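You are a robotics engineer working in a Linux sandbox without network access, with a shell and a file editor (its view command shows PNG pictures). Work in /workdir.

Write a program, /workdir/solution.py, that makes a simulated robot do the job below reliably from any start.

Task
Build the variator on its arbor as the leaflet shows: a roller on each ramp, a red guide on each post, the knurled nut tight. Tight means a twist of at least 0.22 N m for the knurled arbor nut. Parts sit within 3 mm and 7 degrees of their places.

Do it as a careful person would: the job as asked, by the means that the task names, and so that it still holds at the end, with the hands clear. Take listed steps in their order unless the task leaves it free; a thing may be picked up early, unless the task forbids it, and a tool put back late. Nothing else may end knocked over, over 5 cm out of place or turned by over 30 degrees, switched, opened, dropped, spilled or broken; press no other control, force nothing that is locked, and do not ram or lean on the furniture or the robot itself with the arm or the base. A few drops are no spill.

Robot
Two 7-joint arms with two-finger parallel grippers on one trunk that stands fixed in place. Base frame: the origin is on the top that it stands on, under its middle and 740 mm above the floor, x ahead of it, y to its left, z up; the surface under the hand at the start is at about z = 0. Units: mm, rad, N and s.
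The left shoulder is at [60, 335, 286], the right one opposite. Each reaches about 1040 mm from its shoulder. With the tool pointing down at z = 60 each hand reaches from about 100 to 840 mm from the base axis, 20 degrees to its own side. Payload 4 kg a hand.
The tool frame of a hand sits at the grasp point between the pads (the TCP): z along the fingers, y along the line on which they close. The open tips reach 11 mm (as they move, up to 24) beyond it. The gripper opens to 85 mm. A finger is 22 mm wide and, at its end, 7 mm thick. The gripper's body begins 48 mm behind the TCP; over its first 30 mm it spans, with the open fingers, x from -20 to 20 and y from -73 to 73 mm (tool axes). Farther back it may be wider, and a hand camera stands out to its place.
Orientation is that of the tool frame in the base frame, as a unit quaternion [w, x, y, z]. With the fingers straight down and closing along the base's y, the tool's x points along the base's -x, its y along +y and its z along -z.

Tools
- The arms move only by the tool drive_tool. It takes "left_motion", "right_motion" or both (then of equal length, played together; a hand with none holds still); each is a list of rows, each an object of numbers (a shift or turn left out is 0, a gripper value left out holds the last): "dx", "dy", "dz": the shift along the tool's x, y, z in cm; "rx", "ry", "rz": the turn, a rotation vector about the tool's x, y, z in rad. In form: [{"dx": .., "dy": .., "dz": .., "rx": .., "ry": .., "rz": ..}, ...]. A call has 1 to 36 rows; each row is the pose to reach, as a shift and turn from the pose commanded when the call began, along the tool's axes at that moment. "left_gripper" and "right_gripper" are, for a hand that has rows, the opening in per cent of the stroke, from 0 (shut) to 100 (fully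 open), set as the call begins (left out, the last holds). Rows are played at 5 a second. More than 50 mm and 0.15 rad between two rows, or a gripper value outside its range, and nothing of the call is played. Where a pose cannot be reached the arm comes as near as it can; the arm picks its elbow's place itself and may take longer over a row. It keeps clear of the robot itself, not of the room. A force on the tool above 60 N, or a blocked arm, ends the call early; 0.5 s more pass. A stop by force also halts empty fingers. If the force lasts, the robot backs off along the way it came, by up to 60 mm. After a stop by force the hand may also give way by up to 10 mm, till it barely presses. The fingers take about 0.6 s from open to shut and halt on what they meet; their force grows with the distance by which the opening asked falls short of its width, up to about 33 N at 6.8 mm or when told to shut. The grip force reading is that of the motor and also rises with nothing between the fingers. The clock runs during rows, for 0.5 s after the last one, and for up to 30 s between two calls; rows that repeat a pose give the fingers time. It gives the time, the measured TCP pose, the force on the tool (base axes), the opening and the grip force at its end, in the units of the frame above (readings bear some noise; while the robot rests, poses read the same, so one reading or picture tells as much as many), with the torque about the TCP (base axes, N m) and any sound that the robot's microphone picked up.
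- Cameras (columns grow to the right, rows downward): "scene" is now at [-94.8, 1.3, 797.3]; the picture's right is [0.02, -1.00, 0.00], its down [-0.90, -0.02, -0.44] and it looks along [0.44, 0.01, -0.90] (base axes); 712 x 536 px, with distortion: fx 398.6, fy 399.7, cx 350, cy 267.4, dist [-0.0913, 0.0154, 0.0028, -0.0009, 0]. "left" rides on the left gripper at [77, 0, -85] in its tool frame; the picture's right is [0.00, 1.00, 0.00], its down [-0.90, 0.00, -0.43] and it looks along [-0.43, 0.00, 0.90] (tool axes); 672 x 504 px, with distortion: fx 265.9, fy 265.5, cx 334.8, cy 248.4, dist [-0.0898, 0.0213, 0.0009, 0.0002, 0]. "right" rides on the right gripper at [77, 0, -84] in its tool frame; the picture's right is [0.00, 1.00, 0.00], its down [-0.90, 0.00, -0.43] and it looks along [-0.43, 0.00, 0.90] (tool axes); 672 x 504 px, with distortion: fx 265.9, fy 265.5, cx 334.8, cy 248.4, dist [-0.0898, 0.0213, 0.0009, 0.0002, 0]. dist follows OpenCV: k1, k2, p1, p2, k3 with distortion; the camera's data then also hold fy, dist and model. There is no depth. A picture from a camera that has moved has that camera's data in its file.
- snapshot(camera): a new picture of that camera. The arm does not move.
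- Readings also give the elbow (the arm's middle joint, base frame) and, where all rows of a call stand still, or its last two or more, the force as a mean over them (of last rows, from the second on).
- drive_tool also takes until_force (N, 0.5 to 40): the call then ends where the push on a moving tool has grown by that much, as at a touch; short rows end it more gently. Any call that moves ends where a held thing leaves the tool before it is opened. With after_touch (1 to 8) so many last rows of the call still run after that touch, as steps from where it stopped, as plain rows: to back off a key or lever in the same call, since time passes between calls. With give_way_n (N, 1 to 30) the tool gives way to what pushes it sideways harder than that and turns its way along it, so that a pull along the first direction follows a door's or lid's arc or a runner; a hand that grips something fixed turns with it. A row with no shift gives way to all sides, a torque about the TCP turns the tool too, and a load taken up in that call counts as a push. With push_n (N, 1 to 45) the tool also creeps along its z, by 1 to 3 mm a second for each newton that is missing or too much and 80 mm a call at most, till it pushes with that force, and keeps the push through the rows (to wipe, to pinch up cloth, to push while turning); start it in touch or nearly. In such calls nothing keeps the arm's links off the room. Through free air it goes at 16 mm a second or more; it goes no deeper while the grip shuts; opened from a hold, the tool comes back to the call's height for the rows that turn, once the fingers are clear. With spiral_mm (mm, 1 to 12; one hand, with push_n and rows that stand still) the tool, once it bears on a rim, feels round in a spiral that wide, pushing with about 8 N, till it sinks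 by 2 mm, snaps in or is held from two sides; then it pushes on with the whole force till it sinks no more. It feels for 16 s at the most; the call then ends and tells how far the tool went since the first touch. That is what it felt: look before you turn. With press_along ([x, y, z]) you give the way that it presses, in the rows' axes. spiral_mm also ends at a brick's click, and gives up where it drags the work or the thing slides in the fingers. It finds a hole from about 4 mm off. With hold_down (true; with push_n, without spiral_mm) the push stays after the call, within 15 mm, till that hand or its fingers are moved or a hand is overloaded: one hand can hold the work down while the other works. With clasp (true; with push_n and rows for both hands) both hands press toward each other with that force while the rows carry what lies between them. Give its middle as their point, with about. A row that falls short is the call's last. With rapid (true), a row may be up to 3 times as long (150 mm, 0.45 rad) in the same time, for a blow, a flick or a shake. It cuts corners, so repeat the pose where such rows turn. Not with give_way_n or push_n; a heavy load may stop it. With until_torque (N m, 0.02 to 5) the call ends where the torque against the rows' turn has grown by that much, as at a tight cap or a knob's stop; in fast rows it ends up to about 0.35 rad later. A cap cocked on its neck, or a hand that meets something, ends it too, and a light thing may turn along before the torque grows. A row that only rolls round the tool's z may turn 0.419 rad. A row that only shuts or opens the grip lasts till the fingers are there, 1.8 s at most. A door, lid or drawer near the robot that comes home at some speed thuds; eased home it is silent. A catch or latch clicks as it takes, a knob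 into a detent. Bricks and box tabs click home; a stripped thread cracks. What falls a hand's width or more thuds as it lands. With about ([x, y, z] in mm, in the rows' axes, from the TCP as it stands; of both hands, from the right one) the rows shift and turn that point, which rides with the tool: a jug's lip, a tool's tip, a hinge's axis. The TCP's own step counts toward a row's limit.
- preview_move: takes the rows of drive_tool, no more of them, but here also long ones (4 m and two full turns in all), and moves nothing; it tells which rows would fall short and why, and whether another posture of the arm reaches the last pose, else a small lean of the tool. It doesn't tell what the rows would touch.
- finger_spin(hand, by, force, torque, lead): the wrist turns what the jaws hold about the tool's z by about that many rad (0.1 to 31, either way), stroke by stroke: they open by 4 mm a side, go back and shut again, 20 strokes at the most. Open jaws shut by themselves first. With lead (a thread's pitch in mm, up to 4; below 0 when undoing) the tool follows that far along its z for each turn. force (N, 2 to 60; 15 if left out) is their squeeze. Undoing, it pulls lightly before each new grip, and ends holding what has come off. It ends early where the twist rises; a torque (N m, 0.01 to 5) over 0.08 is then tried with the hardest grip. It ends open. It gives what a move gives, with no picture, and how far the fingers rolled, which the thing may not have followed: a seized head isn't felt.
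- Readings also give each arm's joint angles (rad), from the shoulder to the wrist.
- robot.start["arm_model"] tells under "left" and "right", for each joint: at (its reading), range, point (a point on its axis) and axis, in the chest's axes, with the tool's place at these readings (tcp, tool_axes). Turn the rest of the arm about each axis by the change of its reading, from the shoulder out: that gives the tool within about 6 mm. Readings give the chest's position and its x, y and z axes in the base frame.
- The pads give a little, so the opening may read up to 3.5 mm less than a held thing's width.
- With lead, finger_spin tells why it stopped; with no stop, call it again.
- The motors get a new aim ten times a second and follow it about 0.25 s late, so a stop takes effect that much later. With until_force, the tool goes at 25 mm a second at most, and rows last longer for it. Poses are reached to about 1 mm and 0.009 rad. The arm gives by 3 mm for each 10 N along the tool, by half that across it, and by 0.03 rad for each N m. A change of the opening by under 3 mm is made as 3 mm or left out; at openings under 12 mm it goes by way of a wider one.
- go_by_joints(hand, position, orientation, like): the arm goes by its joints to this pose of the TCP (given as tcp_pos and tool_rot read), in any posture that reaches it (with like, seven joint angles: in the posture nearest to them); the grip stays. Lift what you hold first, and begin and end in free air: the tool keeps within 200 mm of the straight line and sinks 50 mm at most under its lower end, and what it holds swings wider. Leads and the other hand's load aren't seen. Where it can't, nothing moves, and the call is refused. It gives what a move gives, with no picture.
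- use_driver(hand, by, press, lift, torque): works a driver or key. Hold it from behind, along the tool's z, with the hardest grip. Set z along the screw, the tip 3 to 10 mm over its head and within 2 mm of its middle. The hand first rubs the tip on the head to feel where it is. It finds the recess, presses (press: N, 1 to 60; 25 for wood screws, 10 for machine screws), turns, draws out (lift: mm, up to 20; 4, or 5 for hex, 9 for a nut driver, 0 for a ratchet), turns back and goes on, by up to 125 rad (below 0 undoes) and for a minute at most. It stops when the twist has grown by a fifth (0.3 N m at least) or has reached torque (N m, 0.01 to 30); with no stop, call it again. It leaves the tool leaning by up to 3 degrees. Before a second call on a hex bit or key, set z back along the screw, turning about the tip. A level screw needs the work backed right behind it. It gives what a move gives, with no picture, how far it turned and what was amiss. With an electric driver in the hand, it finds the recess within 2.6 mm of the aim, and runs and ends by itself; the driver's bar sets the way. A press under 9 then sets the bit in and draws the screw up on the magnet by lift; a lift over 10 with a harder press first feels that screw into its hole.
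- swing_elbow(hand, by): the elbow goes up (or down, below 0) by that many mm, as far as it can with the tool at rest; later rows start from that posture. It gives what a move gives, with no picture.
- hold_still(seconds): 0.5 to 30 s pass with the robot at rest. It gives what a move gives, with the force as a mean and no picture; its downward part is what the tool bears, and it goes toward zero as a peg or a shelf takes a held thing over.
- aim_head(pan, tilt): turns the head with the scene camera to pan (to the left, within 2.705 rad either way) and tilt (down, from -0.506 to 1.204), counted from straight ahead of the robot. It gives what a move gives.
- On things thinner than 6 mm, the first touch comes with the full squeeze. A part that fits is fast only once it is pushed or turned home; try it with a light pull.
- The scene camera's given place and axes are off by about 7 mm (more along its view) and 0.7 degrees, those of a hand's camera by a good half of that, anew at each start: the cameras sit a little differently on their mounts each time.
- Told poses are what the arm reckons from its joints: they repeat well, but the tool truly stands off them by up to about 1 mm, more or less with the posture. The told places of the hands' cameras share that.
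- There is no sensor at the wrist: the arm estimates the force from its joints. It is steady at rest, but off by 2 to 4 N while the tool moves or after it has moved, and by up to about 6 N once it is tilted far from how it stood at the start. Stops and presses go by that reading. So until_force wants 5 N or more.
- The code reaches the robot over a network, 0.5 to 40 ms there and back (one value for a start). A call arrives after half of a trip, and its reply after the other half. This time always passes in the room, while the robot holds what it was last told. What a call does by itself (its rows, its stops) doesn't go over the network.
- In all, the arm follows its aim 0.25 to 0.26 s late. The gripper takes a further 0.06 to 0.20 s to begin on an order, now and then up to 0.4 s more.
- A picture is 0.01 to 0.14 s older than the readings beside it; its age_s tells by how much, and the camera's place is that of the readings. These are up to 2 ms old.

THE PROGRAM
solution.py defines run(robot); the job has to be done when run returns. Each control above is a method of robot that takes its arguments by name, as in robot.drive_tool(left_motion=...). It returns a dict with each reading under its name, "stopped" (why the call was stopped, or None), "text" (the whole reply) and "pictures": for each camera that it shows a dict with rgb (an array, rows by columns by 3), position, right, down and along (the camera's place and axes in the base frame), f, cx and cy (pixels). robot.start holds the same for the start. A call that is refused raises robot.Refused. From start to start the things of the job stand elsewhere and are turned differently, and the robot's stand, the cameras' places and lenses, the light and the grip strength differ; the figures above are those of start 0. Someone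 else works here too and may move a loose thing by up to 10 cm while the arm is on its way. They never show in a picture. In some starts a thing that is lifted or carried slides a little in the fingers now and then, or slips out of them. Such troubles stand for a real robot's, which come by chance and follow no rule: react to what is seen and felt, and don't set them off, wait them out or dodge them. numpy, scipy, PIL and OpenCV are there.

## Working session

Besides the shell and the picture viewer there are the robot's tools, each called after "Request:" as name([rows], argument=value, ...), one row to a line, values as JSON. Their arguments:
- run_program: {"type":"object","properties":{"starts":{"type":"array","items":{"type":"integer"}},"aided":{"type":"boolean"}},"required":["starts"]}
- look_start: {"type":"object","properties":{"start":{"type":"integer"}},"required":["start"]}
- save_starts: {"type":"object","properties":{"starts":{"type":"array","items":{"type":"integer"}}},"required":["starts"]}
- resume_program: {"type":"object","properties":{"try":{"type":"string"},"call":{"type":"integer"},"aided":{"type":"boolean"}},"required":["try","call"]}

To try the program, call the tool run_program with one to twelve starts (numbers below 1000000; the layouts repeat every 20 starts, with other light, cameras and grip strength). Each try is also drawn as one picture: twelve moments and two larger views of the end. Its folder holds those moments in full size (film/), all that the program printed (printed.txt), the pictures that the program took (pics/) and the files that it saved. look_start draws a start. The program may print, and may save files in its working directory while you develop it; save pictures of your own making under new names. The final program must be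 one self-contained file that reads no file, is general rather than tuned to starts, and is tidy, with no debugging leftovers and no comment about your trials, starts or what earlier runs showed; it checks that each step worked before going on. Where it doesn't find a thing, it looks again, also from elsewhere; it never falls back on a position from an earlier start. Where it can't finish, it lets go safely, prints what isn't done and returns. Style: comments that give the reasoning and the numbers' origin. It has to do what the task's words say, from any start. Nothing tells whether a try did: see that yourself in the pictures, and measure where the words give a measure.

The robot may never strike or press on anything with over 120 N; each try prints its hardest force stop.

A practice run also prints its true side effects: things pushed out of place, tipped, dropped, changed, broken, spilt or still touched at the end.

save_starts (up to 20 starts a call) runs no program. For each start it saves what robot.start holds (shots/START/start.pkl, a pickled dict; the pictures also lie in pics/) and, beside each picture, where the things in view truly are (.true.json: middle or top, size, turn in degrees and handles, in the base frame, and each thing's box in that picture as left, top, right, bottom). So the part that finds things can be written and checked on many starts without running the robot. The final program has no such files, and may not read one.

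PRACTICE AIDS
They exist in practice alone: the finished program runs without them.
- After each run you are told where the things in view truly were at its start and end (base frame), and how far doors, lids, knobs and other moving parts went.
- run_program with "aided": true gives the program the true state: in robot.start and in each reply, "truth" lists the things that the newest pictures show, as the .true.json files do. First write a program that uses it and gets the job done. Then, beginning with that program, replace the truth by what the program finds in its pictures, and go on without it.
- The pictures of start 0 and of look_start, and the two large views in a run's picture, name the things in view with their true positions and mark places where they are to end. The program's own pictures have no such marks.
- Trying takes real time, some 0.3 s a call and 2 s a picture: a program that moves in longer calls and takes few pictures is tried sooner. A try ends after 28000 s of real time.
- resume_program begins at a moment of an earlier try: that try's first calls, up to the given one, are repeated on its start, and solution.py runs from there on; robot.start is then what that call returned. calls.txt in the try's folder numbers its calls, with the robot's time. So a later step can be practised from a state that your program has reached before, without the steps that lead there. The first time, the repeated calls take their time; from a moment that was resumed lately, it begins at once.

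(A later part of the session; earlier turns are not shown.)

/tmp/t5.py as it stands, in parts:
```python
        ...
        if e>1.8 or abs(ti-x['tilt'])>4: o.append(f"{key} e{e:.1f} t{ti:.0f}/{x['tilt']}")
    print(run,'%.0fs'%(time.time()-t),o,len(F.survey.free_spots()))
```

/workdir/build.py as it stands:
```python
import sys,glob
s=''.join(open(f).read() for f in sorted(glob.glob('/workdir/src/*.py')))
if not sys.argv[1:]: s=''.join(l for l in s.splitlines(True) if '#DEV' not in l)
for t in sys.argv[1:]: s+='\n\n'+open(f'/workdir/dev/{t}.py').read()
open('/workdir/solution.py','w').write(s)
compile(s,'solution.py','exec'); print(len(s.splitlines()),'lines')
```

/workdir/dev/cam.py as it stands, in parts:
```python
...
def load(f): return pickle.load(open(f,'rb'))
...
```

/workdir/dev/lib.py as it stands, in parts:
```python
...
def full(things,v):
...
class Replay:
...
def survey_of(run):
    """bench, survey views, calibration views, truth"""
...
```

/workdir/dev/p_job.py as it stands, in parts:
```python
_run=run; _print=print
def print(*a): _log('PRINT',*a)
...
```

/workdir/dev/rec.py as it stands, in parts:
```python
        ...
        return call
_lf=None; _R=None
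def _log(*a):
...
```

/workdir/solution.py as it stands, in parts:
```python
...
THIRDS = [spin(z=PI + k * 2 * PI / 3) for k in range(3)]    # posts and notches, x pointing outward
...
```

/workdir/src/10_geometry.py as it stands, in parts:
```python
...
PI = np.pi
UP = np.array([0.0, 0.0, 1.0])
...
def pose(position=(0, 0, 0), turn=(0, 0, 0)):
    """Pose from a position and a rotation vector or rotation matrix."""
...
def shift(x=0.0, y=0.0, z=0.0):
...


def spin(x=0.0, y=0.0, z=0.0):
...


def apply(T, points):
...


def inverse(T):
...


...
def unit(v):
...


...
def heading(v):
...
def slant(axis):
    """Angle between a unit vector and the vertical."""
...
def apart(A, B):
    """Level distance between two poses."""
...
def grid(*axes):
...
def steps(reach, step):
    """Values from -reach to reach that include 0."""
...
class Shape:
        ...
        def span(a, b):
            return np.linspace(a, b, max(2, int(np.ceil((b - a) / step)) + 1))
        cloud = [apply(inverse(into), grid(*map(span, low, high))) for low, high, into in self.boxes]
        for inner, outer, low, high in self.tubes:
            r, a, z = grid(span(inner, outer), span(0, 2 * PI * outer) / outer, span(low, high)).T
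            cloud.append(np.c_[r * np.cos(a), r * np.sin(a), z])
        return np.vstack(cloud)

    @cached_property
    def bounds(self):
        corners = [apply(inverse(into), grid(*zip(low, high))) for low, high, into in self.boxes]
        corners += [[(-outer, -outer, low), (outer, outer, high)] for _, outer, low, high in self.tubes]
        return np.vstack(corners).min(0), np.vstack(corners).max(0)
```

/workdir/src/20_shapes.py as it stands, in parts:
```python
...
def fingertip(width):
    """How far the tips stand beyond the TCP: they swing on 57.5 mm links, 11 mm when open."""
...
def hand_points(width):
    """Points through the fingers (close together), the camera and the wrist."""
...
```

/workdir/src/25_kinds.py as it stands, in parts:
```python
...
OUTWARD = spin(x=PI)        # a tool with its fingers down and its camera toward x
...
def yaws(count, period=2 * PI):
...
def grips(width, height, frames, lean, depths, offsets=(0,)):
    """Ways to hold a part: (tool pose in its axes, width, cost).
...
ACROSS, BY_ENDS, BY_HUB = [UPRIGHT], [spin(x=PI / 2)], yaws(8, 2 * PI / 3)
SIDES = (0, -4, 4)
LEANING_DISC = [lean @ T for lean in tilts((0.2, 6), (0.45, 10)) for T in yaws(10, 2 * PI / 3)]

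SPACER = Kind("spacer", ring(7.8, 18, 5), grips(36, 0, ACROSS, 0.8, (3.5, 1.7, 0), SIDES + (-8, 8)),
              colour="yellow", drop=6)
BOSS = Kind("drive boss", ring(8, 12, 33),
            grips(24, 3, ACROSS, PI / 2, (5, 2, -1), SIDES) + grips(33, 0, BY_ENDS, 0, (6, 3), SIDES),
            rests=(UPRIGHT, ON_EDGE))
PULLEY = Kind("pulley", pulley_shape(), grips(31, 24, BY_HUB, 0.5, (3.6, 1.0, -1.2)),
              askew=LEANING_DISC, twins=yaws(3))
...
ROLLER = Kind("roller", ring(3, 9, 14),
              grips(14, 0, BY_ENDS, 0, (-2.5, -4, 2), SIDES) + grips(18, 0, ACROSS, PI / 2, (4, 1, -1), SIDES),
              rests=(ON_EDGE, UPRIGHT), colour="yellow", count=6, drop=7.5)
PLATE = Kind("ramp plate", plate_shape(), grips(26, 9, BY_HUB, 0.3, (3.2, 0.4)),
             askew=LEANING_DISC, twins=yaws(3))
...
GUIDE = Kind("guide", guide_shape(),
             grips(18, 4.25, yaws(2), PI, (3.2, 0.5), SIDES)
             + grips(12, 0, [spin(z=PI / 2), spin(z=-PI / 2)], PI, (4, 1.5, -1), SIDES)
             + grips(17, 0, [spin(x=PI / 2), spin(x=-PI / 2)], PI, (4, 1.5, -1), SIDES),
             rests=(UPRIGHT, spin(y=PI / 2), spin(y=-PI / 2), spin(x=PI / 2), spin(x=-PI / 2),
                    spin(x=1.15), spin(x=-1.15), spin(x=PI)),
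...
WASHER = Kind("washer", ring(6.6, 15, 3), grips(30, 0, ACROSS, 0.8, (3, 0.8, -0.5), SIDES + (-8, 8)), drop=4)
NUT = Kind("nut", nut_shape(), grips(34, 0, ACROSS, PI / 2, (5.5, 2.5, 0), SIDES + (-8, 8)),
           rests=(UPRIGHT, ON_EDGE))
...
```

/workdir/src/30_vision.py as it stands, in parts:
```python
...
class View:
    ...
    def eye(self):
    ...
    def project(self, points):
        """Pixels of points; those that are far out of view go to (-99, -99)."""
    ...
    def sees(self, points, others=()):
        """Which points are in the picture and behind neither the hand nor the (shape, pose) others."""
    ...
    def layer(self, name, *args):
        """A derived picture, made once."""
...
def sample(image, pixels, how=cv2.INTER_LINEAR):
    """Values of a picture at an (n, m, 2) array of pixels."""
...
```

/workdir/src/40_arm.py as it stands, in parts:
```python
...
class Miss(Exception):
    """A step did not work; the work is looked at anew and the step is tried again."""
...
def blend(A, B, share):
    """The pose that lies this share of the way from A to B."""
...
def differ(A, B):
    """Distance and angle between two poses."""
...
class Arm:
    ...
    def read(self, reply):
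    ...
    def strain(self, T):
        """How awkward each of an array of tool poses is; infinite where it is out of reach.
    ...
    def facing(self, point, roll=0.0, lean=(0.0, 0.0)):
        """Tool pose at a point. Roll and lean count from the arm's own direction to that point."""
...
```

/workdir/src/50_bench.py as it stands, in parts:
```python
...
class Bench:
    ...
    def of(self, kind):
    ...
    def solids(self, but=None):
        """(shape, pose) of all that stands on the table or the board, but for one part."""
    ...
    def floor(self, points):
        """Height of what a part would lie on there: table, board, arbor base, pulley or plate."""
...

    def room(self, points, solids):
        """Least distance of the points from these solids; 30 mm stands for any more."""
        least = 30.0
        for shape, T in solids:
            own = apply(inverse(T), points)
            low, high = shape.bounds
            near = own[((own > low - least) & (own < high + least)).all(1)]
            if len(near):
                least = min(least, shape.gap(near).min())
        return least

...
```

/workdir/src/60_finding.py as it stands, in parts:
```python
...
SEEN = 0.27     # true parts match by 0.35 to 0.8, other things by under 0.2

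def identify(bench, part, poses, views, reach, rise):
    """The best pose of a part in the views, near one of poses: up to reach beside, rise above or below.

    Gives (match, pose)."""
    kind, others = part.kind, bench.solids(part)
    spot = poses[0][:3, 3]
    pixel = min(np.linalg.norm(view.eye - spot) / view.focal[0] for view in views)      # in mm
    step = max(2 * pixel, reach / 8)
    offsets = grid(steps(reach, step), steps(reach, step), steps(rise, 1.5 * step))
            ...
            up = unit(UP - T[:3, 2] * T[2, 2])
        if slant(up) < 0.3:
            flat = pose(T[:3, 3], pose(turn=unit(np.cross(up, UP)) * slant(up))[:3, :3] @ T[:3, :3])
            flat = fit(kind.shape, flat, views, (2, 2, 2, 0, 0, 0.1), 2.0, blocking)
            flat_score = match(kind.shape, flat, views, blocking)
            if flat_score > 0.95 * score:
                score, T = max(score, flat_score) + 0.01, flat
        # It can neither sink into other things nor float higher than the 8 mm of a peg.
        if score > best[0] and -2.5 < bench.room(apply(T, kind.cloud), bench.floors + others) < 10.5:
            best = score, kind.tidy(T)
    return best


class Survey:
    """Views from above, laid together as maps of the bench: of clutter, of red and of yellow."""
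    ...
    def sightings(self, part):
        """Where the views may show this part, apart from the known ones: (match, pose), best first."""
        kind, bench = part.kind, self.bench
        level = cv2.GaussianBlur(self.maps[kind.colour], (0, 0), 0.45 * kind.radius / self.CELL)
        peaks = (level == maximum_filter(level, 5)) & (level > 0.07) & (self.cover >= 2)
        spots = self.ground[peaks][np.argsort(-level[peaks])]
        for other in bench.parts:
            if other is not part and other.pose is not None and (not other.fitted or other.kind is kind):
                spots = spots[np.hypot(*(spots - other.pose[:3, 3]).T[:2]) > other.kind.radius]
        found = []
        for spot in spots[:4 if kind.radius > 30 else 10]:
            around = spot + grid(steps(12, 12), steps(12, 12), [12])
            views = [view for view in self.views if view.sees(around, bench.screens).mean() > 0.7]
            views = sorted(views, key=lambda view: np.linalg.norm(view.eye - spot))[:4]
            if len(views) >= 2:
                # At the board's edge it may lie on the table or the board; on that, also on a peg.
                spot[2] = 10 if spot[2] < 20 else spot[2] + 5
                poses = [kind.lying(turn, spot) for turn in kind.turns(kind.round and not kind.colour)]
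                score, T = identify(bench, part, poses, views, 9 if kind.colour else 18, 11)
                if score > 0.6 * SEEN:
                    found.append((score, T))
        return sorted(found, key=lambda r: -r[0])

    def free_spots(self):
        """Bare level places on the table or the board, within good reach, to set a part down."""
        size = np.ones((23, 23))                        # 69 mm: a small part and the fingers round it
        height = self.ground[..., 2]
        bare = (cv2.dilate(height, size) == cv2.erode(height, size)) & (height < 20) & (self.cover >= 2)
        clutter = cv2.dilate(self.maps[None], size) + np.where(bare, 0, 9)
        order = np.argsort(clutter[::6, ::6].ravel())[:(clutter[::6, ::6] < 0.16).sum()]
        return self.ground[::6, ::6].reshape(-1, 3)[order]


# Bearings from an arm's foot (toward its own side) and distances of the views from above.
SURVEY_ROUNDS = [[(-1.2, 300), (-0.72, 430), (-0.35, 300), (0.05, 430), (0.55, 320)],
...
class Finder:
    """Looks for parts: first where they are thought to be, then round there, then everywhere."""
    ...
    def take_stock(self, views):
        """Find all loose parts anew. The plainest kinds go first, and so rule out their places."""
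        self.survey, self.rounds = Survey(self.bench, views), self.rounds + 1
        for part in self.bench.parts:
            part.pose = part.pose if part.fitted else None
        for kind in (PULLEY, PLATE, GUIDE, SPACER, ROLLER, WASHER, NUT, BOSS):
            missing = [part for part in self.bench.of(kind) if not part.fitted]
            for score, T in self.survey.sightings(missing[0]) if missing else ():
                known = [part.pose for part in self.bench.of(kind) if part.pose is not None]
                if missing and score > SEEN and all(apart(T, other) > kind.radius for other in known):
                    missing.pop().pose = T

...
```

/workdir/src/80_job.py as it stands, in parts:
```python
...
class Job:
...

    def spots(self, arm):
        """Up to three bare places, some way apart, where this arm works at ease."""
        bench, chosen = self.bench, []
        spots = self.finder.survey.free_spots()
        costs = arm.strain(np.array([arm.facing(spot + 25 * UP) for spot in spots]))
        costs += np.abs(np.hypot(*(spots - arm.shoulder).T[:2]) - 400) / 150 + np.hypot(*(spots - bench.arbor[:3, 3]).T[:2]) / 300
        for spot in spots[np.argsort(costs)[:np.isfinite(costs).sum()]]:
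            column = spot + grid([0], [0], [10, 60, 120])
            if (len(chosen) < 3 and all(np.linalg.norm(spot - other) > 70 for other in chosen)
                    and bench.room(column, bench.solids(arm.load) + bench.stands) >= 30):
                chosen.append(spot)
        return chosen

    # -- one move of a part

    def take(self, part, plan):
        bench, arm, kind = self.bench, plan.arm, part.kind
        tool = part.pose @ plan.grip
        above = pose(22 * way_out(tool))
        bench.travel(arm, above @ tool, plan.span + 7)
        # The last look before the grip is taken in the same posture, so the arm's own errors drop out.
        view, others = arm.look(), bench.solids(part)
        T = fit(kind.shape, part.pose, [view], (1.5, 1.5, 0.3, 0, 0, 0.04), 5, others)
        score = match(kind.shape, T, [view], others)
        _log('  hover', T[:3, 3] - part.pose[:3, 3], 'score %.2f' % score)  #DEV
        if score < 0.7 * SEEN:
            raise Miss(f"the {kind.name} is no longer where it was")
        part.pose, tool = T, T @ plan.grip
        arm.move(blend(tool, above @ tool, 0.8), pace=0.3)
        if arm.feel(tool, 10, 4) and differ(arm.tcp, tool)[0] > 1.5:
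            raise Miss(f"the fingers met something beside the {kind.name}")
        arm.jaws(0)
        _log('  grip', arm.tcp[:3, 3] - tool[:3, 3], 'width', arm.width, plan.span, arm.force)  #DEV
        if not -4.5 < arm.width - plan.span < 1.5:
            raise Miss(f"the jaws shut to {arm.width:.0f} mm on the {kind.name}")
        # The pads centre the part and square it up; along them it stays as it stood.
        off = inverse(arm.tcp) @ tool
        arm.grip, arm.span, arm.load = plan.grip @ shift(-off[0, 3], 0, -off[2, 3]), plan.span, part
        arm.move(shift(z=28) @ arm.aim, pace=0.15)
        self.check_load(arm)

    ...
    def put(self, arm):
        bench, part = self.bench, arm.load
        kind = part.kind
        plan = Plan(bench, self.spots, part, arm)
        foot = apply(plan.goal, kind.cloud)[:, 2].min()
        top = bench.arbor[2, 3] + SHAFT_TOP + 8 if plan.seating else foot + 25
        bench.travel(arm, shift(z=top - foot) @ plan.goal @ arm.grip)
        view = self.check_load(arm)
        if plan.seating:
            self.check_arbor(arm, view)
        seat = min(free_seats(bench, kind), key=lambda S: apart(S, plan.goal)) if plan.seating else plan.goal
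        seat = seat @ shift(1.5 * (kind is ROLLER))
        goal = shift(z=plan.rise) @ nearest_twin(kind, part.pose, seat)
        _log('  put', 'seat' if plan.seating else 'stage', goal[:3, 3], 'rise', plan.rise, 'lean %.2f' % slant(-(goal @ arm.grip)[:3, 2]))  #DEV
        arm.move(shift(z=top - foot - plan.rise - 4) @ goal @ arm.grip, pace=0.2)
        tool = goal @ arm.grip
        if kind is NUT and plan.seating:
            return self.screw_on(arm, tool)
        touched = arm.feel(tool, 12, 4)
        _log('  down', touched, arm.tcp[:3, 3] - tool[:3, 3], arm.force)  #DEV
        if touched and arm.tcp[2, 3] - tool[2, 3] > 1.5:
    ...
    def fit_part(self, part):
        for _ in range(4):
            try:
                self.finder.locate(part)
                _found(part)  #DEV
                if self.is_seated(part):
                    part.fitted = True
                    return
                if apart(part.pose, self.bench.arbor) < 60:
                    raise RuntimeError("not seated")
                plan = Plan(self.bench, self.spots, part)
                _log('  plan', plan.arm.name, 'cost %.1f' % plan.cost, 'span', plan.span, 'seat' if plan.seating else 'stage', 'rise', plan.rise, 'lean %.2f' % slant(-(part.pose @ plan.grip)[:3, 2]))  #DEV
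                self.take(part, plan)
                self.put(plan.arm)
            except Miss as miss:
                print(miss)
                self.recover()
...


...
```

```bash
cd /workdir && cat > src/70_planning.py <<'E'


# ---------------------------------------------------------------- planning

SHAFT_TOP = 114.0
# Heights on the arbor: its collar ends at 52 mm, and each part adds its own thickness.
STACK = {SPACER: 54.5, BOSS: 73.5, PULLEY: 57.0, PLATE: 90.0, WASHER: 103.5, NUT: 112.5}
STEEPEST = 1.06     # lean of the tool, 60 degrees: beyond it the finger links meet the table
PICK_PLAY = 7       # the jaws open this much wider than a part to come down round it


def nearest_twin(kind, T, seat):
    """Of all the turns in which a part fills the seat alike, the one nearest to the pose T."""
    if kind.round:
        axis = seat[:3, 2] * (1 if seat[:3, 2] @ T[:3, 2] >= 0 else -1)
        turn = unit(np.cross(T[:3, 2], axis)) * np.arccos(min(1.0, T[:3, 2] @ axis))
        return pose(seat[:3, 3], pose(turn=turn)[:3, :3] @ T[:3, :3])
    return min(seat @ kind.twins, key=lambda S: differ(S, T)[1])


def seats(bench, kind):
    """The places where parts of this kind belong."""
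    pulley, plate = bench.of(PULLEY)[0].pose, bench.of(PLATE)[0].pose
    if kind is ROLLER:
        # It rolls down its ramp to the hub, 24.5 mm from the axis; the fingers need 2 mm more.
        return [pulley @ pocket @ shift(26, 0, 21) @ spin(x=PI / 2) for pocket in SIXTHS]
    if kind is GUIDE:
        # Its slot has to take the post and its foot the plate's notch, so it goes midway between them.
        midway = blend(pulley @ shift(z=33), nearest_twin(PLATE, pulley, plate), 0.5)
        return [midway @ post @ shift(38.4, 0, 3.5) for post in THIRDS]
    turn = heading((pulley if kind is PLATE else bench.arbor)[:3, 0])
    return [pose(bench.arbor[:3, 3] + STACK[kind] * UP, (0, 0, turn))]


def free_seats(bench, kind):
    taken = [part.pose for part in bench.of(kind) if part.fitted]
    return [seat for seat in seats(bench, kind) if all(apart(seat, T) > 8 for T in taken)]


def way_out(tool):
    """The most upward way along which open pads slide off a part."""
    return unit(UP - tool[:3, 1] * tool[2, 1])


class Station:
    """Where a part is gripped or let go: a cost for each hold at each of the part's poses there.

    Reach and lean are rated for all at once; the slow test for clearance is made only of the favourites."""

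    def __init__(self, bench, arm, part, holds, usable, poses, costs, lean, play, drop=0.0):
        self.bench, self.part, self.holds, self.poses = bench, part, holds, np.array(poses)
        self.play, self.drop = play, drop       # how much wider the jaws open; how high it may be let go
        self.rises = {}
        self.costs = np.full((len(holds), len(poses)), np.inf, np.float32)
        frames, ups = np.array([grip for grip, _, _ in holds]), self.poses[:, 2, :3].T
        leans, slopes = np.arccos(np.clip(-frames[:, :3, 2] @ ups, -1, 1)), np.abs(frames[:, :3, 1] @ ups)
        hold, place = np.nonzero(usable[:, None] & (leans <= lean) & (slopes < 0.5))
        tools = self.poses[place] @ frames[hold]
        # The lowest corner of the pads shows at once which holds would reach into the floor.
        tips = np.array([fingertip(width) for _, width, _ in holds])[hold]
        lowest = tools[:, 2, 3] + tips * tools[:, 2, 2] - 11 * np.abs(tools[:, 2, 0])
        above = lowest + drop > bench.floor(self.poses[:, :3, 3])[place]
        hold, place, tools = hold[above], place[above], tools[above]
        self.costs[hold, place] = (np.broadcast_to(costs, len(poses))[place] + arm.strain(tools)
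                                   + 1.5 * (leans[hold, place] / 0.8) ** 4 + 3 * slopes[hold, place])
        self.least = self.costs.min(1)

    def clearance(self, T, grip, width):
        """The cost of bringing the hand here: infinite if it would touch anything."""
        bench, tool = self.bench, T @ grip
        others, ground = bench.solids(self.part), bench.floors + bench.stands
        if bench.room(apply(tool, hand_points(round(width))), ground + others, 1) < 0.6:
            return np.inf
        opened = apply(tool, hand_points(round(width + self.play)))
        swept = np.vstack([opened + rise * way_out(tool) for rise in (0, 8, 22)])
        if bench.room(swept, ground + [(self.part.kind.shape, T)], 1) < 0.6:
            return np.inf
        room = bench.room(swept, others, 6)
        return 0.15 * (6 - room) if room > 0.6 else np.inf

    def settle(self, hold):
        """Test the favourite for a hold. Gives (the part's pose, its rise) if that was tested before."""
        which = hold, self.costs[hold].argmin()
        T, (grip, width, _) = self.poses[which[1]], self.holds[hold]
        if which in self.rises:
            return T, self.rises[which]
        best = np.inf, 0.0
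        for rise in np.arange(self.drop, -0.1, -0.75):
            cost = self.clearance(shift(z=rise) @ T, grip, width) + 0.25 * rise
            if cost >= best[0]:
                break
            best = cost, rise
        self.costs[which] += best[0]
        self.rises[which], self.least[hold] = best[1], self.costs[hold].min()
        return None


def cheapest(choices):
    """The best of (arm, costs of the holds, stations): (cost, arm, hold, stations, their results), or None."""
    while True:
        totals = [costs + sum(station.least for station in stations) for _, costs, stations in choices]
        best = int(np.argmin([total.min() for total in totals]))
        hold, (arm, _, stations) = int(totals[best].argmin()), choices[best]
        if totals[best][hold] == np.inf:
            return None
        results = []
        for station in stations:
            results.append(station.settle(hold))
            if results[-1] is None:
                break
        else:
            return totals[best][hold], arm, hold, stations, results


def ease_of_regrip(bench, kind, turn, spot):
    """The cost of taking a part up again that is set down so, with the arm that suits it."""
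    lean = slant(turn[:3, 2]) / 2 * (kind is not ROLLER)
    if lean < 0.3:
        return min(arm.strain(arm.facing(spot + 30 * UP)[None])[0] for arm in bench.arms)
    # To be stood up it is gripped from half way toward its top, with the camera on the low side.
    tool = pose(spot + 12 * UP, (0, 0, heading(turn[:3, 2]))) @ spin(y=lean) @ OUTWARD @ shift(z=-24)
    cost = min(arm.strain(tool[None])[0] for arm in bench.arms)
    clear = cost < np.inf and bench.room(apply(tool, hand_points(24)), bench.floors + bench.solids(), 4) > 3
    return cost if clear else np.inf


def goals(bench, part, spots):
    """Where a part may be put, the best sorts first: (least cost, poses, their costs, lean, play, drop)."""
    kind = part.kind
    # The nut is spun by the wrist, so the tool has to stand along the shaft. Between the posts and the
    # other rollers there is room only for upright fingers that open by a millimetre each.
    lean, play = {ROLLER: (0.12, 2), NUT: (0.12, 8)}.get(kind, (0.55, 6))
    yield 0.0, np.vstack([seat @ kind.twins for seat in free_seats(bench, kind)]), 0.0, lean, play, kind.drop

    def like(turn):
        if kind.round:
            return abs(abs(part.pose[2, 2]) - abs(turn[2, 2])) < 0.1
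        return part.pose[2, :3] @ turn[2, :3] > 0.95

    ready = kind.rests[0]
    again = 3 * like(ready) + 20 * (like(ready) and part.staged > 0)
    # Let go at a tilt of 15 degrees, well short of toppling, a part rocks back onto its foot.
    tipped = [spin(y=a) for a in (0.26, -0.26)] + [spin(x=a) for a in (0.26, -0.26)] * (not kind.round)
    sorts = [(2.0 + again, [ready]), (6.0 + again, [T @ ready for T in tipped] * (not like(ready))),
             (14.0, [turn for turn in kind.rests[1:] if not like(turn)] * (not like(ready) and not kind.round)),
             (26.0, [turn for turn in kind.rests[1:] if like(turn)])]
    for least, rests in sorted(sorts, key=lambda sort: sort[0]):
        poses, costs = [], []
        for rest, yaw in product(rests, yaws(16)):
            lying = kind.lying(yaw @ rest, (0, 0, 0)) @ (kind.twins if kind is ROLLER else kind.twins[::24])
            for spot in spots:
                cost = ease_of_regrip(bench, kind, yaw @ rest, spot) + np.linalg.norm(spot - bench.arbor[:3, 3]) / 400
                if cost < 4:
                    poses.extend(pose(spot) @ lying)
                    costs.extend([least + cost] * len(lying))
        if poses:
            yield least, poses, costs, STEEPEST, PICK_PLAY, 0.75


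class Plan:
    """How a part is moved once: to its seat, or to a bare spot where it can be gripped better."""

    def __init__(self, bench, part, spots, holder=None):
        """With a holder, that arm has the part already and only its goal is chosen."""
        kind = part.kind
        holds = [(holder.grip, holder.span, 0.0)] if holder else kind.holds
        costs, everyone = np.array([cost for _, _, cost in holds]), np.ones(len(holds), bool)
        picks = {holder: []} if holder else {
            arm: [Station(bench, arm, part, holds, everyone, part.pose @ kind.twins,
                          0.6 * (arm is not bench.active), STEEPEST, PICK_PLAY)] for arm in bench.arms}
        best, choices = None, []
        for least, *goal in goals(bench, part, spots):
            if best and best[0] < least + 2:
                break
            for arm, pick in picks.items():
                usable = np.isfinite(pick[0].least) if pick else everyone
                choices.append((arm, costs, pick + [Station(bench, arm, part, holds, usable, *goal)]))
            best = cheapest(choices)
            if best and best[0] < 4:
                break
        if best is None:
            raise Miss(f"no way was found to move the {kind.name}")
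        self.cost, self.arm, hold, stations, results = best
        grip, self.span, _ = holds[hold]
        self.grip = grip if holder else inverse(part.pose) @ results[0][0] @ grip
        goal, self.rise = results[-1]
        self.goal = goal @ grip @ inverse(self.grip)
        self.play = stations[-1].play
        self.seating = apart(self.goal, bench.arbor) < 50
E
python - <<'E'
p='/workdir/src/50_bench.py';s=open(p).read()
s=s.replace('''    def room(self, points, solids):
        """Least distance of the points from these solids; 30 mm stands for any more."""
        least = 30.0
        for shape, T in solids:
''','''    def room(self, points, solids, least=30.0):
        """Least distance of the points from these solids, as far as it is under least."""
        for shape, T in solids:
''')
open(p,'w').write(s)
p='/workdir/src/25_kinds.py';s=open(p).read()
s=s.replace("SIDES = (0, -4, 4)\n","SIDES, CORNERS = (0, -4, 4), (0, -4, 4, -8, 8)\n").replace("SIDES + (-8, 8)","CORNERS")
s=s.replace("grips(24, 3, ACROSS, PI / 2, (5, 2, -1), SIDES)","grips(24, 3, ACROSS, PI / 2, (5, 2.5), CORNERS)")
s=s.replace("(-2.5, -4, 2), SIDES) + grips(18, 0, ACROSS, PI / 2, (4, 1, -1), SIDES)","(-3.5, 2), SIDES) + grips(18, 0, ACROSS, PI / 2, (4, 1.5), CORNERS)")
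s=s.replace("grips(18, 4.25, yaws(2), PI, (3.2, 0.5), SIDES)","grips(18, 4.25, yaws(2), PI, (3.2, 1), CORNERS)").replace("PI, (4, 1.5, -1), SIDES)","PI, (4, 1.5), CORNERS)")
s=s.replace("count=6, drop=7.5","count=6, drop=6")
open(p,'w').write(s)
p='/workdir/src/60_finding.py';s=open(p).read()
a=s.index("    def free_spots(self):");b=s.index("# Bearings from an arm's foot")
s=s[:a]+'''    @cached_property
    def bare_spots(self):
        """Level places on the table or the board where nothing was seen, at least 55 mm apart."""
        size = np.ones((23, 23))                        # 69 mm: a small part and the fingers round it
        x, y, height = self.ground.transpose(2, 0, 1)
        bare = (cv2.dilate(height, size) == cv2.erode(height, size)) & (height < 20) & (self.cover >= 2)
        bare &= (x > 100) & (x < 600) & (np.abs(y) < 520)      # well inside the table's edges
        clutter = np.where(bare, cv2.dilate(self.maps[None], size), 1)[::3, ::3].ravel()
        chosen = []
        for spot in self.ground[::3, ::3].reshape(-1, 3)[np.argsort(clutter)[:(clutter < 0.16).sum()]]:
            if not chosen or np.linalg.norm(chosen - spot, axis=1).min() > 55:
                chosen.append(spot)
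        return chosen


'''+s[b:]
open(p,'w').write(s)
p='/workdir/src/80_job.py';s=open(p).read()
a=s.index("    def spots(self, arm):");b=s.index("    # -- one move of a part")
s=s[:a]+'''    def plan(self, part, holder=None):
        bench = self.bench
        spots = [spot for spot in self.finder.survey.bare_spots
                 if bench.room(spot + grid([0], [0], [10, 60]), bench.solids(part) + bench.stands) >= 30]
        return Plan(bench, part, spots, holder)

'''+s[b:]
s=s.replace("Plan(bench, self.spots, part, arm)","self.plan(part, arm)").replace("Plan(self.bench, self.spots, part)","self.plan(part)")
s=s.replace("        seat = seat @ shift(1.5 * (kind is ROLLER))\n","").replace("plan.span + 7","plan.span + PICK_PLAY")
open(p,'w').write(s)
p='/workdir/dev/p_job.py';s=open(p).read()
s=s.replace("survey.free_spots()","survey.bare_spots");open(p,'w').write(s)
E
cat > /tmp/t6.py <<'E'
exec(open('/workdir/dev/lib.py').read())
import time
run='runs/009_start24'
b,sv,cv,T=survey_of(run)
J=Job(Replay(run));J.bench=b;J.finder=Finder(b);J.finder.survey=Survey(b,sv)
for p,P in zip(b.parts,pickle.load(open('/tmp/poses24.pkl','rb'))): p.pose=P
print(len(J.finder.survey.bare_spots))
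b.parts[3].pose=b.parts[4].pose@np.eye(4);b.parts[3].pose[:2,3]=255,-150
b.parts[10].pose=GUIDE.lying(spin(z=1)@spin(y=PI/2),(200,-250,0))
for p in b.parts:
  for k in range(4):
    t=time.time()
    try:
        pl=J.plan(p)
        print(p.kind.name,p.pose[:3,3],'%.0f'%np.degrees(slant(p.pose[:3,2])),pl.arm.name,'%.1f'%pl.cost,pl.span,pl.seating,pl.rise,'lean %.2f %.2f'%(slant(-(p.pose@pl.grip)[:3,2]),slant(-(pl.goal@pl.grip)[:3,2])),(inverse(pl.grip))[:3,3],'%.1fs'%(time.time()-t))
    except Miss as e: print(e);break
    p.pose=pl.goal;p.staged+=1;b.active=pl.arm
    if pl.seating: p.fitted=True;break
E
python /tmp/t6.py
```

```text
56
spacer [264.9  230.46  23.53] 0 right 2.0 36 True 2.25 lean 0.00 0.00 [ 0.   -0.   19.62] 22.6s
drive boss [175.98 141.66  11.78] 88 right 8.8 24 False 0.0 lean 0.56 1.05 [-2.6  -0.   20.63] 2.5s
drive boss [594.   297.    16.18] 180 left 0.6 24 True 0.0 lean 0.00 0.00 [ 0.    0.   22.13] 0.1s
pulley [395.05 280.18  12.36] 0 left 0.2 31 True 0.0 lean 0.00 0.00 [-0.   -0.   44.02] 0.1s
roller [ 255.   -150.     21.18] 90 left 2.3 14 True 4.5 lean 0.00 0.00 [ 4.   -0.   27.98] 1.6s
roller [309.51 -94.77  21.18] 90 left 2.3 14 True 4.5 lean 0.00 0.00 [-4.    0.   27.98] 1.7s
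roller [ 309.51 -149.96   21.36] 90 left 2.3 14 True 4.5 lean 0.00 0.00 [ 4.   -0.   27.98] 1.3s
roller [309.43 -39.86  20.84] 90 left 2.3 14 True 4.5 lean 0.00 0.00 [-4.   -0.   27.98] 1.1s
roller [254.29 -94.84  21.05] 90 left 2.4 14 True 4.5 lean 0.00 0.00 [ 4.    0.   27.98] 0.8s
roller [254.28 -40.09  21.03] 90 left 2.4 14 True 4.5 lean 0.00 0.00 [-4.    0.   27.98] 0.6s
ramp plate [414.52 -79.48  20.08] 0 left 0.0 26 True 0.0 lean 0.00 0.00 [-0.    0.   29.81] 0.0s
no way was found to move the guide
guide [ 337.26 -180.16   21.24] 0 left 0.9 18 True 0.0 lean 0.00 0.00 [-0.   -0.   25.44] 0.5s
guide [ 396.58 -199.1    20.93] 0 left 1.0 18 True 0.0 lean 0.00 0.00 [ 0.    0.   25.44] 0.4s
washer [ 434.84 -184.36   21.62] 0 left 0.3 30 True 0.25 lean 0.00 0.00 [ 0.   -0.   20.71] 1.5s
nut [264.44 290.21  22.42] 0 right 1.0 34 True 0.0 lean 0.00 0.00 [-0.   -0.   17.84] 0.0s
```

```bash
cd /workdir && python - <<'E'
p='/workdir/src/70_planning.py';s=open(p).read()
s=s.replace('''        self.costs[hold, place] = (np.broadcast_to(costs, len(poses))[place] + arm.strain(tools)
''','''        self.usual = 0.6 + 0.2 * drop            # stands for the cost of clearance until that is tested
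        self.costs[hold, place] = (np.broadcast_to(costs, len(poses))[place] + self.usual + arm.strain(tools)
''').replace("self.costs[which] += best[0]","self.costs[which] += best[0] - self.usual")
open(p,'w').write(s)
E
cat > /tmp/t8.py <<'E'
exec(open('/workdir/dev/lib.py').read())
import glob
for run in sorted(glob.glob('runs/00[89]*')):
    b,sv,cv,T=survey_of(run);o={}
    for x in T:
        key=x['name'].split()[-1];key='roller' if key=='weight' else key
        if key in('leaflet','arbor','pulley','plate'):continue
        c=np.array(x['centre']);vs=sorted([v for v in sv if v.sees(c[None],b.screens)[0]],key=lambda v:np.linalg.norm(v.eye-c))[:3]
        pts=c+grid(*[steps(4,2)]*3)
        if key in('spacer','washer','nut'): pts=c+np.array([[np.cos(a),np.sin(a),0] for a in np.arange(0,6.28,.2)])*11.5
        for v in vs:
            px=v.project(pts)[None];L=np.log(sample(v.layer('smooth'),px)[0]+8)
            o.setdefault(key,[]).append([sample(v.layer('colour','red'),px).mean(),sample(v.layer('colour','yellow'),px).mean(),np.mean(L[:,0]-L[:,1]),np.mean(L[:,1]-L[:,2])])
    print(run[5:],' | '.join(f"{k} {np.min(v,0)}{np.max(v,0)}" for k,v in o.items() if k in('guide','roller','spacer')))
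    print('      grey max',np.max([np.max(v,0) for k,v in o.items() if k not in('guide','roller','spacer')],0))
E
python /tmp/t8.py
```

```text
008_start2 spacer [0.   0.   0.04 0.34][0.   0.97 0.19 0.64] | roller [0.   0.93 0.17 0.73][0.02 1.   0.22 0.88] | guide [0.93 0.   0.66 0.06][1.   0.   0.9  0.11]
      grey max [0.   0.   0.04 0.  ]
009_start15 spacer [0.   0.54 0.15 0.53][0.   0.99 0.25 0.7 ] | roller [0.   0.99 0.22 0.76][0.14 1.   0.33 0.93] | guide [0.82 0.   0.59 0.08][1.   0.   0.88 0.15]
      grey max [0.   0.   0.24 0.22]
009_start24 spacer [0.   0.   0.02 0.11][0.   1.   0.24 0.69] | roller [0.   0.79 0.23 0.73][0.13 1.   0.29 0.95] | guide [0.91 0.   0.66 0.06][1.   0.   0.95 0.16]
      grey max [0.   0.   0.09 0.07]
009_start29 spacer [0.   0.39 0.14 0.5 ][0.   1.   0.21 0.67] | roller [0.   1.   0.19 0.76][0.07 1.   0.27 0.94] | guide [0.9  0.   0.67 0.08][1.   0.   0.88 0.14]
      grey max [0.   0.   0.06 0.03]
009_start30 spacer [0.   0.68 0.16 0.56][0.   1.   0.24 0.76] | roller [0.   0.97 0.2  0.82][0.08 1.   0.27 0.97] | guide [0.82 0.   0.65 0.1 ][1.   0.   0.91 0.18]
      grey max [0.   0.   0.23 0.32]
009_start31 spacer [0.   0.89 0.21 0.6 ][0.   1.   0.26 0.73] | roller [0.   0.99 0.22 0.79][0.05 1.   0.28 0.93] | guide [0.89 0.   0.62 0.05][1.   0.   0.95 0.14]
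      grey max [0.   0.   0.13 0.11]
009_start32 spacer [0.   0.73 0.19 0.56][0.   1.   0.21 0.67] | roller [0.   0.88 0.17 0.74][0.06 1.   0.26 0.86] | guide [0.84 0.   0.63 0.03][1.   0.   0.86 0.09]
      grey max [0.   0.   0.2  0.25]
009_start37 spacer [0.   0.97 0.22 0.68][0.   1.   0.27 0.76] | roller [0.   0.92 0.12 0.69][0.06 1.   0.27 1.01] | guide [0.78 0.   0.56 0.09][1.   0.   0.92 0.17]
      grey max [0.   0.   0.12 0.13]
```

```bash
cd /workdir && python - <<'E'
p='/workdir/src/60_finding.py';s=open(p).read()
s=s.replace('''def identify(bench''','''def right_colour(kind, T, views, others):
    """Whether a part of this kind at this pose has its colour in the views, and no other."""
    core, values = apply(T, 0.6 * kind.cloud), [np.zeros((1, 2))]
    for view in views:
        pixels = view.project(core[view.sees(core, others)])[None]
        if pixels.size:
            values.append(np.stack([sample(view.layer("colour", name), pixels)[0] for name in ("red", "yellow")], 1))
    red, yellow = np.vstack(values).mean(0)
    # Bare brass mirrors its surroundings, so the spacer does not look yellow from every side.
    return (red > 0.4) == (kind is GUIDE) and (kind is SPACER or (yellow > 0.4) == (kind is ROLLER))


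def identify(bench''',1)
s=s.replace('''        if score > best[0] and -2.5 < bench.room(apply(T, kind.cloud), bench.floors + others) < 10.5:
''','''        if (score > best[0] and -2.5 < bench.room(apply(T, kind.cloud), bench.floors + others) < 10.5
                and right_colour(kind, T, views, blocking)):
''')
s=s.replace("if missing and score > SEEN and all(","if missing and score > SEEN * (0.6 if kind is GUIDE else 1) and all(")
s=s.replace("peaks = (level == maximum_filter(level, 5)) & (level > 0.07) & (self.cover >= 2)","peaks = (level == maximum_filter(level, 5)) & (level > (0.15 if kind.count > 1 else 0.07)) & (self.cover >= 2)")
open(p,'w').write(s)
E
sed -i 's/,len(F.survey.free_spots()))/,len(F.survey.bare_spots))/' /tmp/t5.py
(python /tmp/t5.py 0 & python /tmp/t5.py 1; wait); python build.py rec p_job
```

```text
runs/008_start2 43s ['boss e3.5 t90/90', 'nut e2.0 t38/37'] 57
runs/009_start24 45s ['nut e2.5 t0/0'] 56
runs/009_start30 46s [] 62
runs/009_start32 42s ['nut e2.6 t42/38'] 60
runs/009_start15 42s ['nut e1.9 t0/0'] 63
runs/009_start29 43s ['nut e1.8 t0/0'] 55
runs/009_start31 46s ['spacer e2.6 t0/0', 'washer e2.1 t0/0'] 53
runs/009_start37 46s ['roller e0.3 t85/90'] 59
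1615 lines
```

Request:
run_program(starts=[0], aided=true)

```text
start 0: the program crashed; ended at 34 s after 27 calls; force stops 0; side effects: none; picture: runs/010_start0/film.png
truly, at the start (base frame, mm): brass spacer middle [265.0, 230.0, 23.0], turned -90.0 degrees; drive boss middle [188.0, 66.0, 17.0], turned 124.0 degrees; variator pulley middle [395.0, 280.0, 33.0], turned -90.0 degrees; roller weight middle [255.0, -40.0, 21.0], turned -90.0 degrees; roller weight middle [255.0, -95.0, 21.0], turned -90.0 degrees; roller weight middle [255.0, -150.0, 21.0], turned -90.0 degrees; roller weight middle [310.0, -40.0, 21.0], turned -90.0 degrees; roller weight middle [310.0, -95.0, 21.0], turned -90.0 degrees; roller weight middle [310.0, -150.0, 21.0], turned -90.0 degrees; ramp plate middle [415.0, -80.0, 26.0], turned -90.0 degrees; slide guide middle [213.0, -167.0, 21.0], turned 121.0 degrees; slide guide middle [363.0, -280.0, 6.0], turned -138.0 degrees; slide guide middle [433.0, -236.0, 21.0], turned -19.0 degrees; arbor washer middle [435.0, -185.0, 22.0], turned -90.0 degrees; knurled arbor nut middle [156.0, 203.0, 8.0], turned 162.0 degrees; variator leaflet middle [609.0, 69.0, 133.0], turned -88.0 degrees
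truly, at the end (base frame, mm): brass spacer middle [265.0, 230.0, 23.0], turned -90.0 degrees; drive boss middle [188.0, 66.0, 17.0], turned 124.0 degrees; variator pulley middle [395.0, 280.0, 33.0], turned -90.0 degrees; roller weight middle [255.0, -40.0, 21.0], turned -90.0 degrees; roller weight middle [255.0, -95.0, 21.0], turned -90.0 degrees; roller weight middle [255.0, -150.0, 21.0], turned -90.0 degrees; roller weight middle [310.0, -40.0, 21.0], turned -90.0 degrees; roller weight middle [310.0, -95.0, 21.0], turned -90.0 degrees; roller weight middle [310.0, -150.0, 21.0], turned -90.0 degrees; ramp plate middle [415.0, -80.0, 26.0], turned -90.0 degrees; slide guide middle [213.0, -167.0, 21.0], turned 121.0 degrees; slide guide middle [363.0, -280.0, 6.0], turned -138.0 degrees; slide guide middle [433.0, -236.0, 21.0], turned -19.0 degrees; arbor washer middle [435.0, -185.0, 22.0], turned -90.0 degrees; knurled arbor nut middle [156.0, 203.0, 8.0], turned 162.0 degrees; variator arbor middle [360.0, 90.0, 63.0], turned -90.0 degrees
Traceback (most recent call last):
  File "solution.py", line 1612, in run
    try: _run(robot)
         ~~~~^^^^^^^
  File "solution.py", line 1554, in run
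    job.get_bearings()
    ~~~~~~~~~~~~~~~~^^
  File "solution.py", line 1394, in get_bearings
    _log(arm.name, 'fix', arm.fix[:3, 3], rotvec(arm.fix) * 100, 'arbor', bench.arbor[:3, 3], heading(bench.arbor[:3, 0]) * 100)  #DEV
    ~~~~^^^^^^^^^^^^^^^^^^^^^^^^^^^^^^^^^^^^^^^^^^^^^^^^^^^^^^^^^^^^^^^^^^^^^^^^^^^^^^^^^^^^^^^^^^^^^^^^^^^^^^^^^^^^^^^^^^^^^^^^
  File "solution.py", line 1589, in _log
    print(f'[{_R.n if _R else 0} {_R.last["time_s"] if _R else 0:.0f}s]',*a,file=_lf,flush=True)
    ~~~~~^^^^^^^^^^^^^^^^^^^^^^^^^^^^^^^^^^^^^^^^^^^^^^^^^^^^^^^^^^^^^^^^^^^^^^^^^^^^^^^^^^^^^^^
TypeError: print() got an unexpected keyword argument 'file'

During handling of the above exception, another exception occurred:

Traceback (most recent call last):
  File "solution.py", line 1614, in run
    _log(_tb.format_exc()); _print(_tb.format_exc()[-300:])
    ~~~~^^^^^^^^^^^^^^^^^^
  File "solution.py", line 1589, in _log
    print(f'[{_R.n if _R else 0} {_R.last["time_s"] if _R else 0:.0f}s]',*a,file=_lf,flush=True)
    ~~~~~^^^^^^^^^^^^^^^^^^^^^^^^^^^^^^^^^^^^^^^^^^^^^^^^^^^^^^^^^^^^^^^^^^^^^^^^^^^^^^^^^^^^^^^
TypeError: print() got an unexpected keyword argument 'file'
```

```bash
cd /workdir && python - <<'E'
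p='/workdir/dev/rec.py';s=open(p).read()
s=s.replace("""    print(f'[{_R.n""","""    _print(f'[{_R.n""").replace("_lf=None; _R=None","_lf=None; _R=None; _print=print")
open(p,'w').write(s)
p='/workdir/dev/p_job.py';s=open(p).read()
s=s.replace("_run=run; _print=print","_run=run")
open(p,'w').write(s)
E
cat runs/010_start0/calls.txt | head -12 | cut -c1-150; python build.py rec p_job
```

```text
1 0.8 s preview_move
2 5.0 s drive_tool
3 9.1 s drive_tool
4 9.1 s preview_move
5 13.7 s drive_tool
6 13.7 s snapshot
7 13.8 s preview_move
8 15.3 s drive_tool
9 15.4 s snapshot
10 15.6 s preview_move
11 17.5 s drive_tool
12 17.5 s snapshot
1615 lines
```

Request:
run_program(starts=[0], aided=true)

```text
start 0: the program ran to its end; ended at 323 s after 289 calls; force stops 0; side effects: none; picture: runs/011_start0/film.png
truly, at the start (base frame, mm): brass spacer middle [265.0, 230.0, 23.0], turned -90.0 degrees; drive boss middle [188.0, 66.0, 17.0], turned 124.0 degrees; variator pulley middle [395.0, 280.0, 33.0], turned -90.0 degrees; roller weight middle [255.0, -40.0, 21.0], turned -90.0 degrees; roller weight middle [255.0, -95.0, 21.0], turned -90.0 degrees; roller weight middle [255.0, -150.0, 21.0], turned -90.0 degrees; roller weight middle [310.0, -40.0, 21.0], turned -90.0 degrees; roller weight middle [310.0, -95.0, 21.0], turned -90.0 degrees; roller weight middle [310.0, -150.0, 21.0], turned -90.0 degrees; ramp plate middle [415.0, -80.0, 26.0], turned -90.0 degrees; slide guide middle [213.0, -167.0, 21.0], turned 121.0 degrees; slide guide middle [363.0, -280.0, 6.0], turned -138.0 degrees; slide guide middle [433.0, -236.0, 21.0], turned -19.0 degrees; arbor washer middle [435.0, -185.0, 22.0], turned -90.0 degrees; knurled arbor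 nut middle [156.0, 203.0, 8.0], turned 162.0 degrees; variator leaflet middle [609.0, 69.0, 133.0], turned -88.0 degrees
truly, at the end (base frame, mm): drive boss middle [360.0, 90.0, 74.0], turned 154.0 degrees; variator pulley middle [360.0, 89.0, 78.0], turned -92.0 degrees; roller weight middle [255.0, -40.0, 21.0], turned -90.0 degrees; roller weight middle [381.0, 75.0, 80.0], turned -47.0 degrees; roller weight middle [338.0, 77.0, 77.0], turned -152.0 degrees; roller weight middle [310.0, -40.0, 21.0], turned -90.0 degrees; roller weight middle [310.0, -95.0, 21.0], turned -90.0 degrees; roller weight middle [360.0, 64.0, 77.0], turned -92.0 degrees; ramp plate middle [415.0, -80.0, 26.0], turned -90.0 degrees; slide guide middle [213.0, -167.0, 21.0], turned 121.0 degrees; slide guide middle [363.0, -280.0, 6.0], turned -138.0 degrees; slide guide middle [433.0, -236.0, 21.0], turned -19.0 degrees; arbor washer middle [435.0, -185.0, 22.0], turned -90.0 degrees; knurled arbor nut middle [156.0, 203.0, 8.0], turned 162.0 degrees; variator arbor middle [360.0, 90.0, 63.0], turned -90.0 degrees; variator parts board middle [350.0, 90.0, 13.0], turned -90.0 degrees
(most recent call last):
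  File "solution.py", line 1612, in run
    try: _run(robot)
         ~~~~^^^^^^^
  File "solution.py", line 1557, in run
    job.fit_part(part)
    ~~~~~~~~~~~~^^^^^^
  File "solution.py", line 1541, in fit_part
    raise RuntimeError("not seated")
RuntimeError: not seated

calls 289 real 375 s cpu 94 s
```

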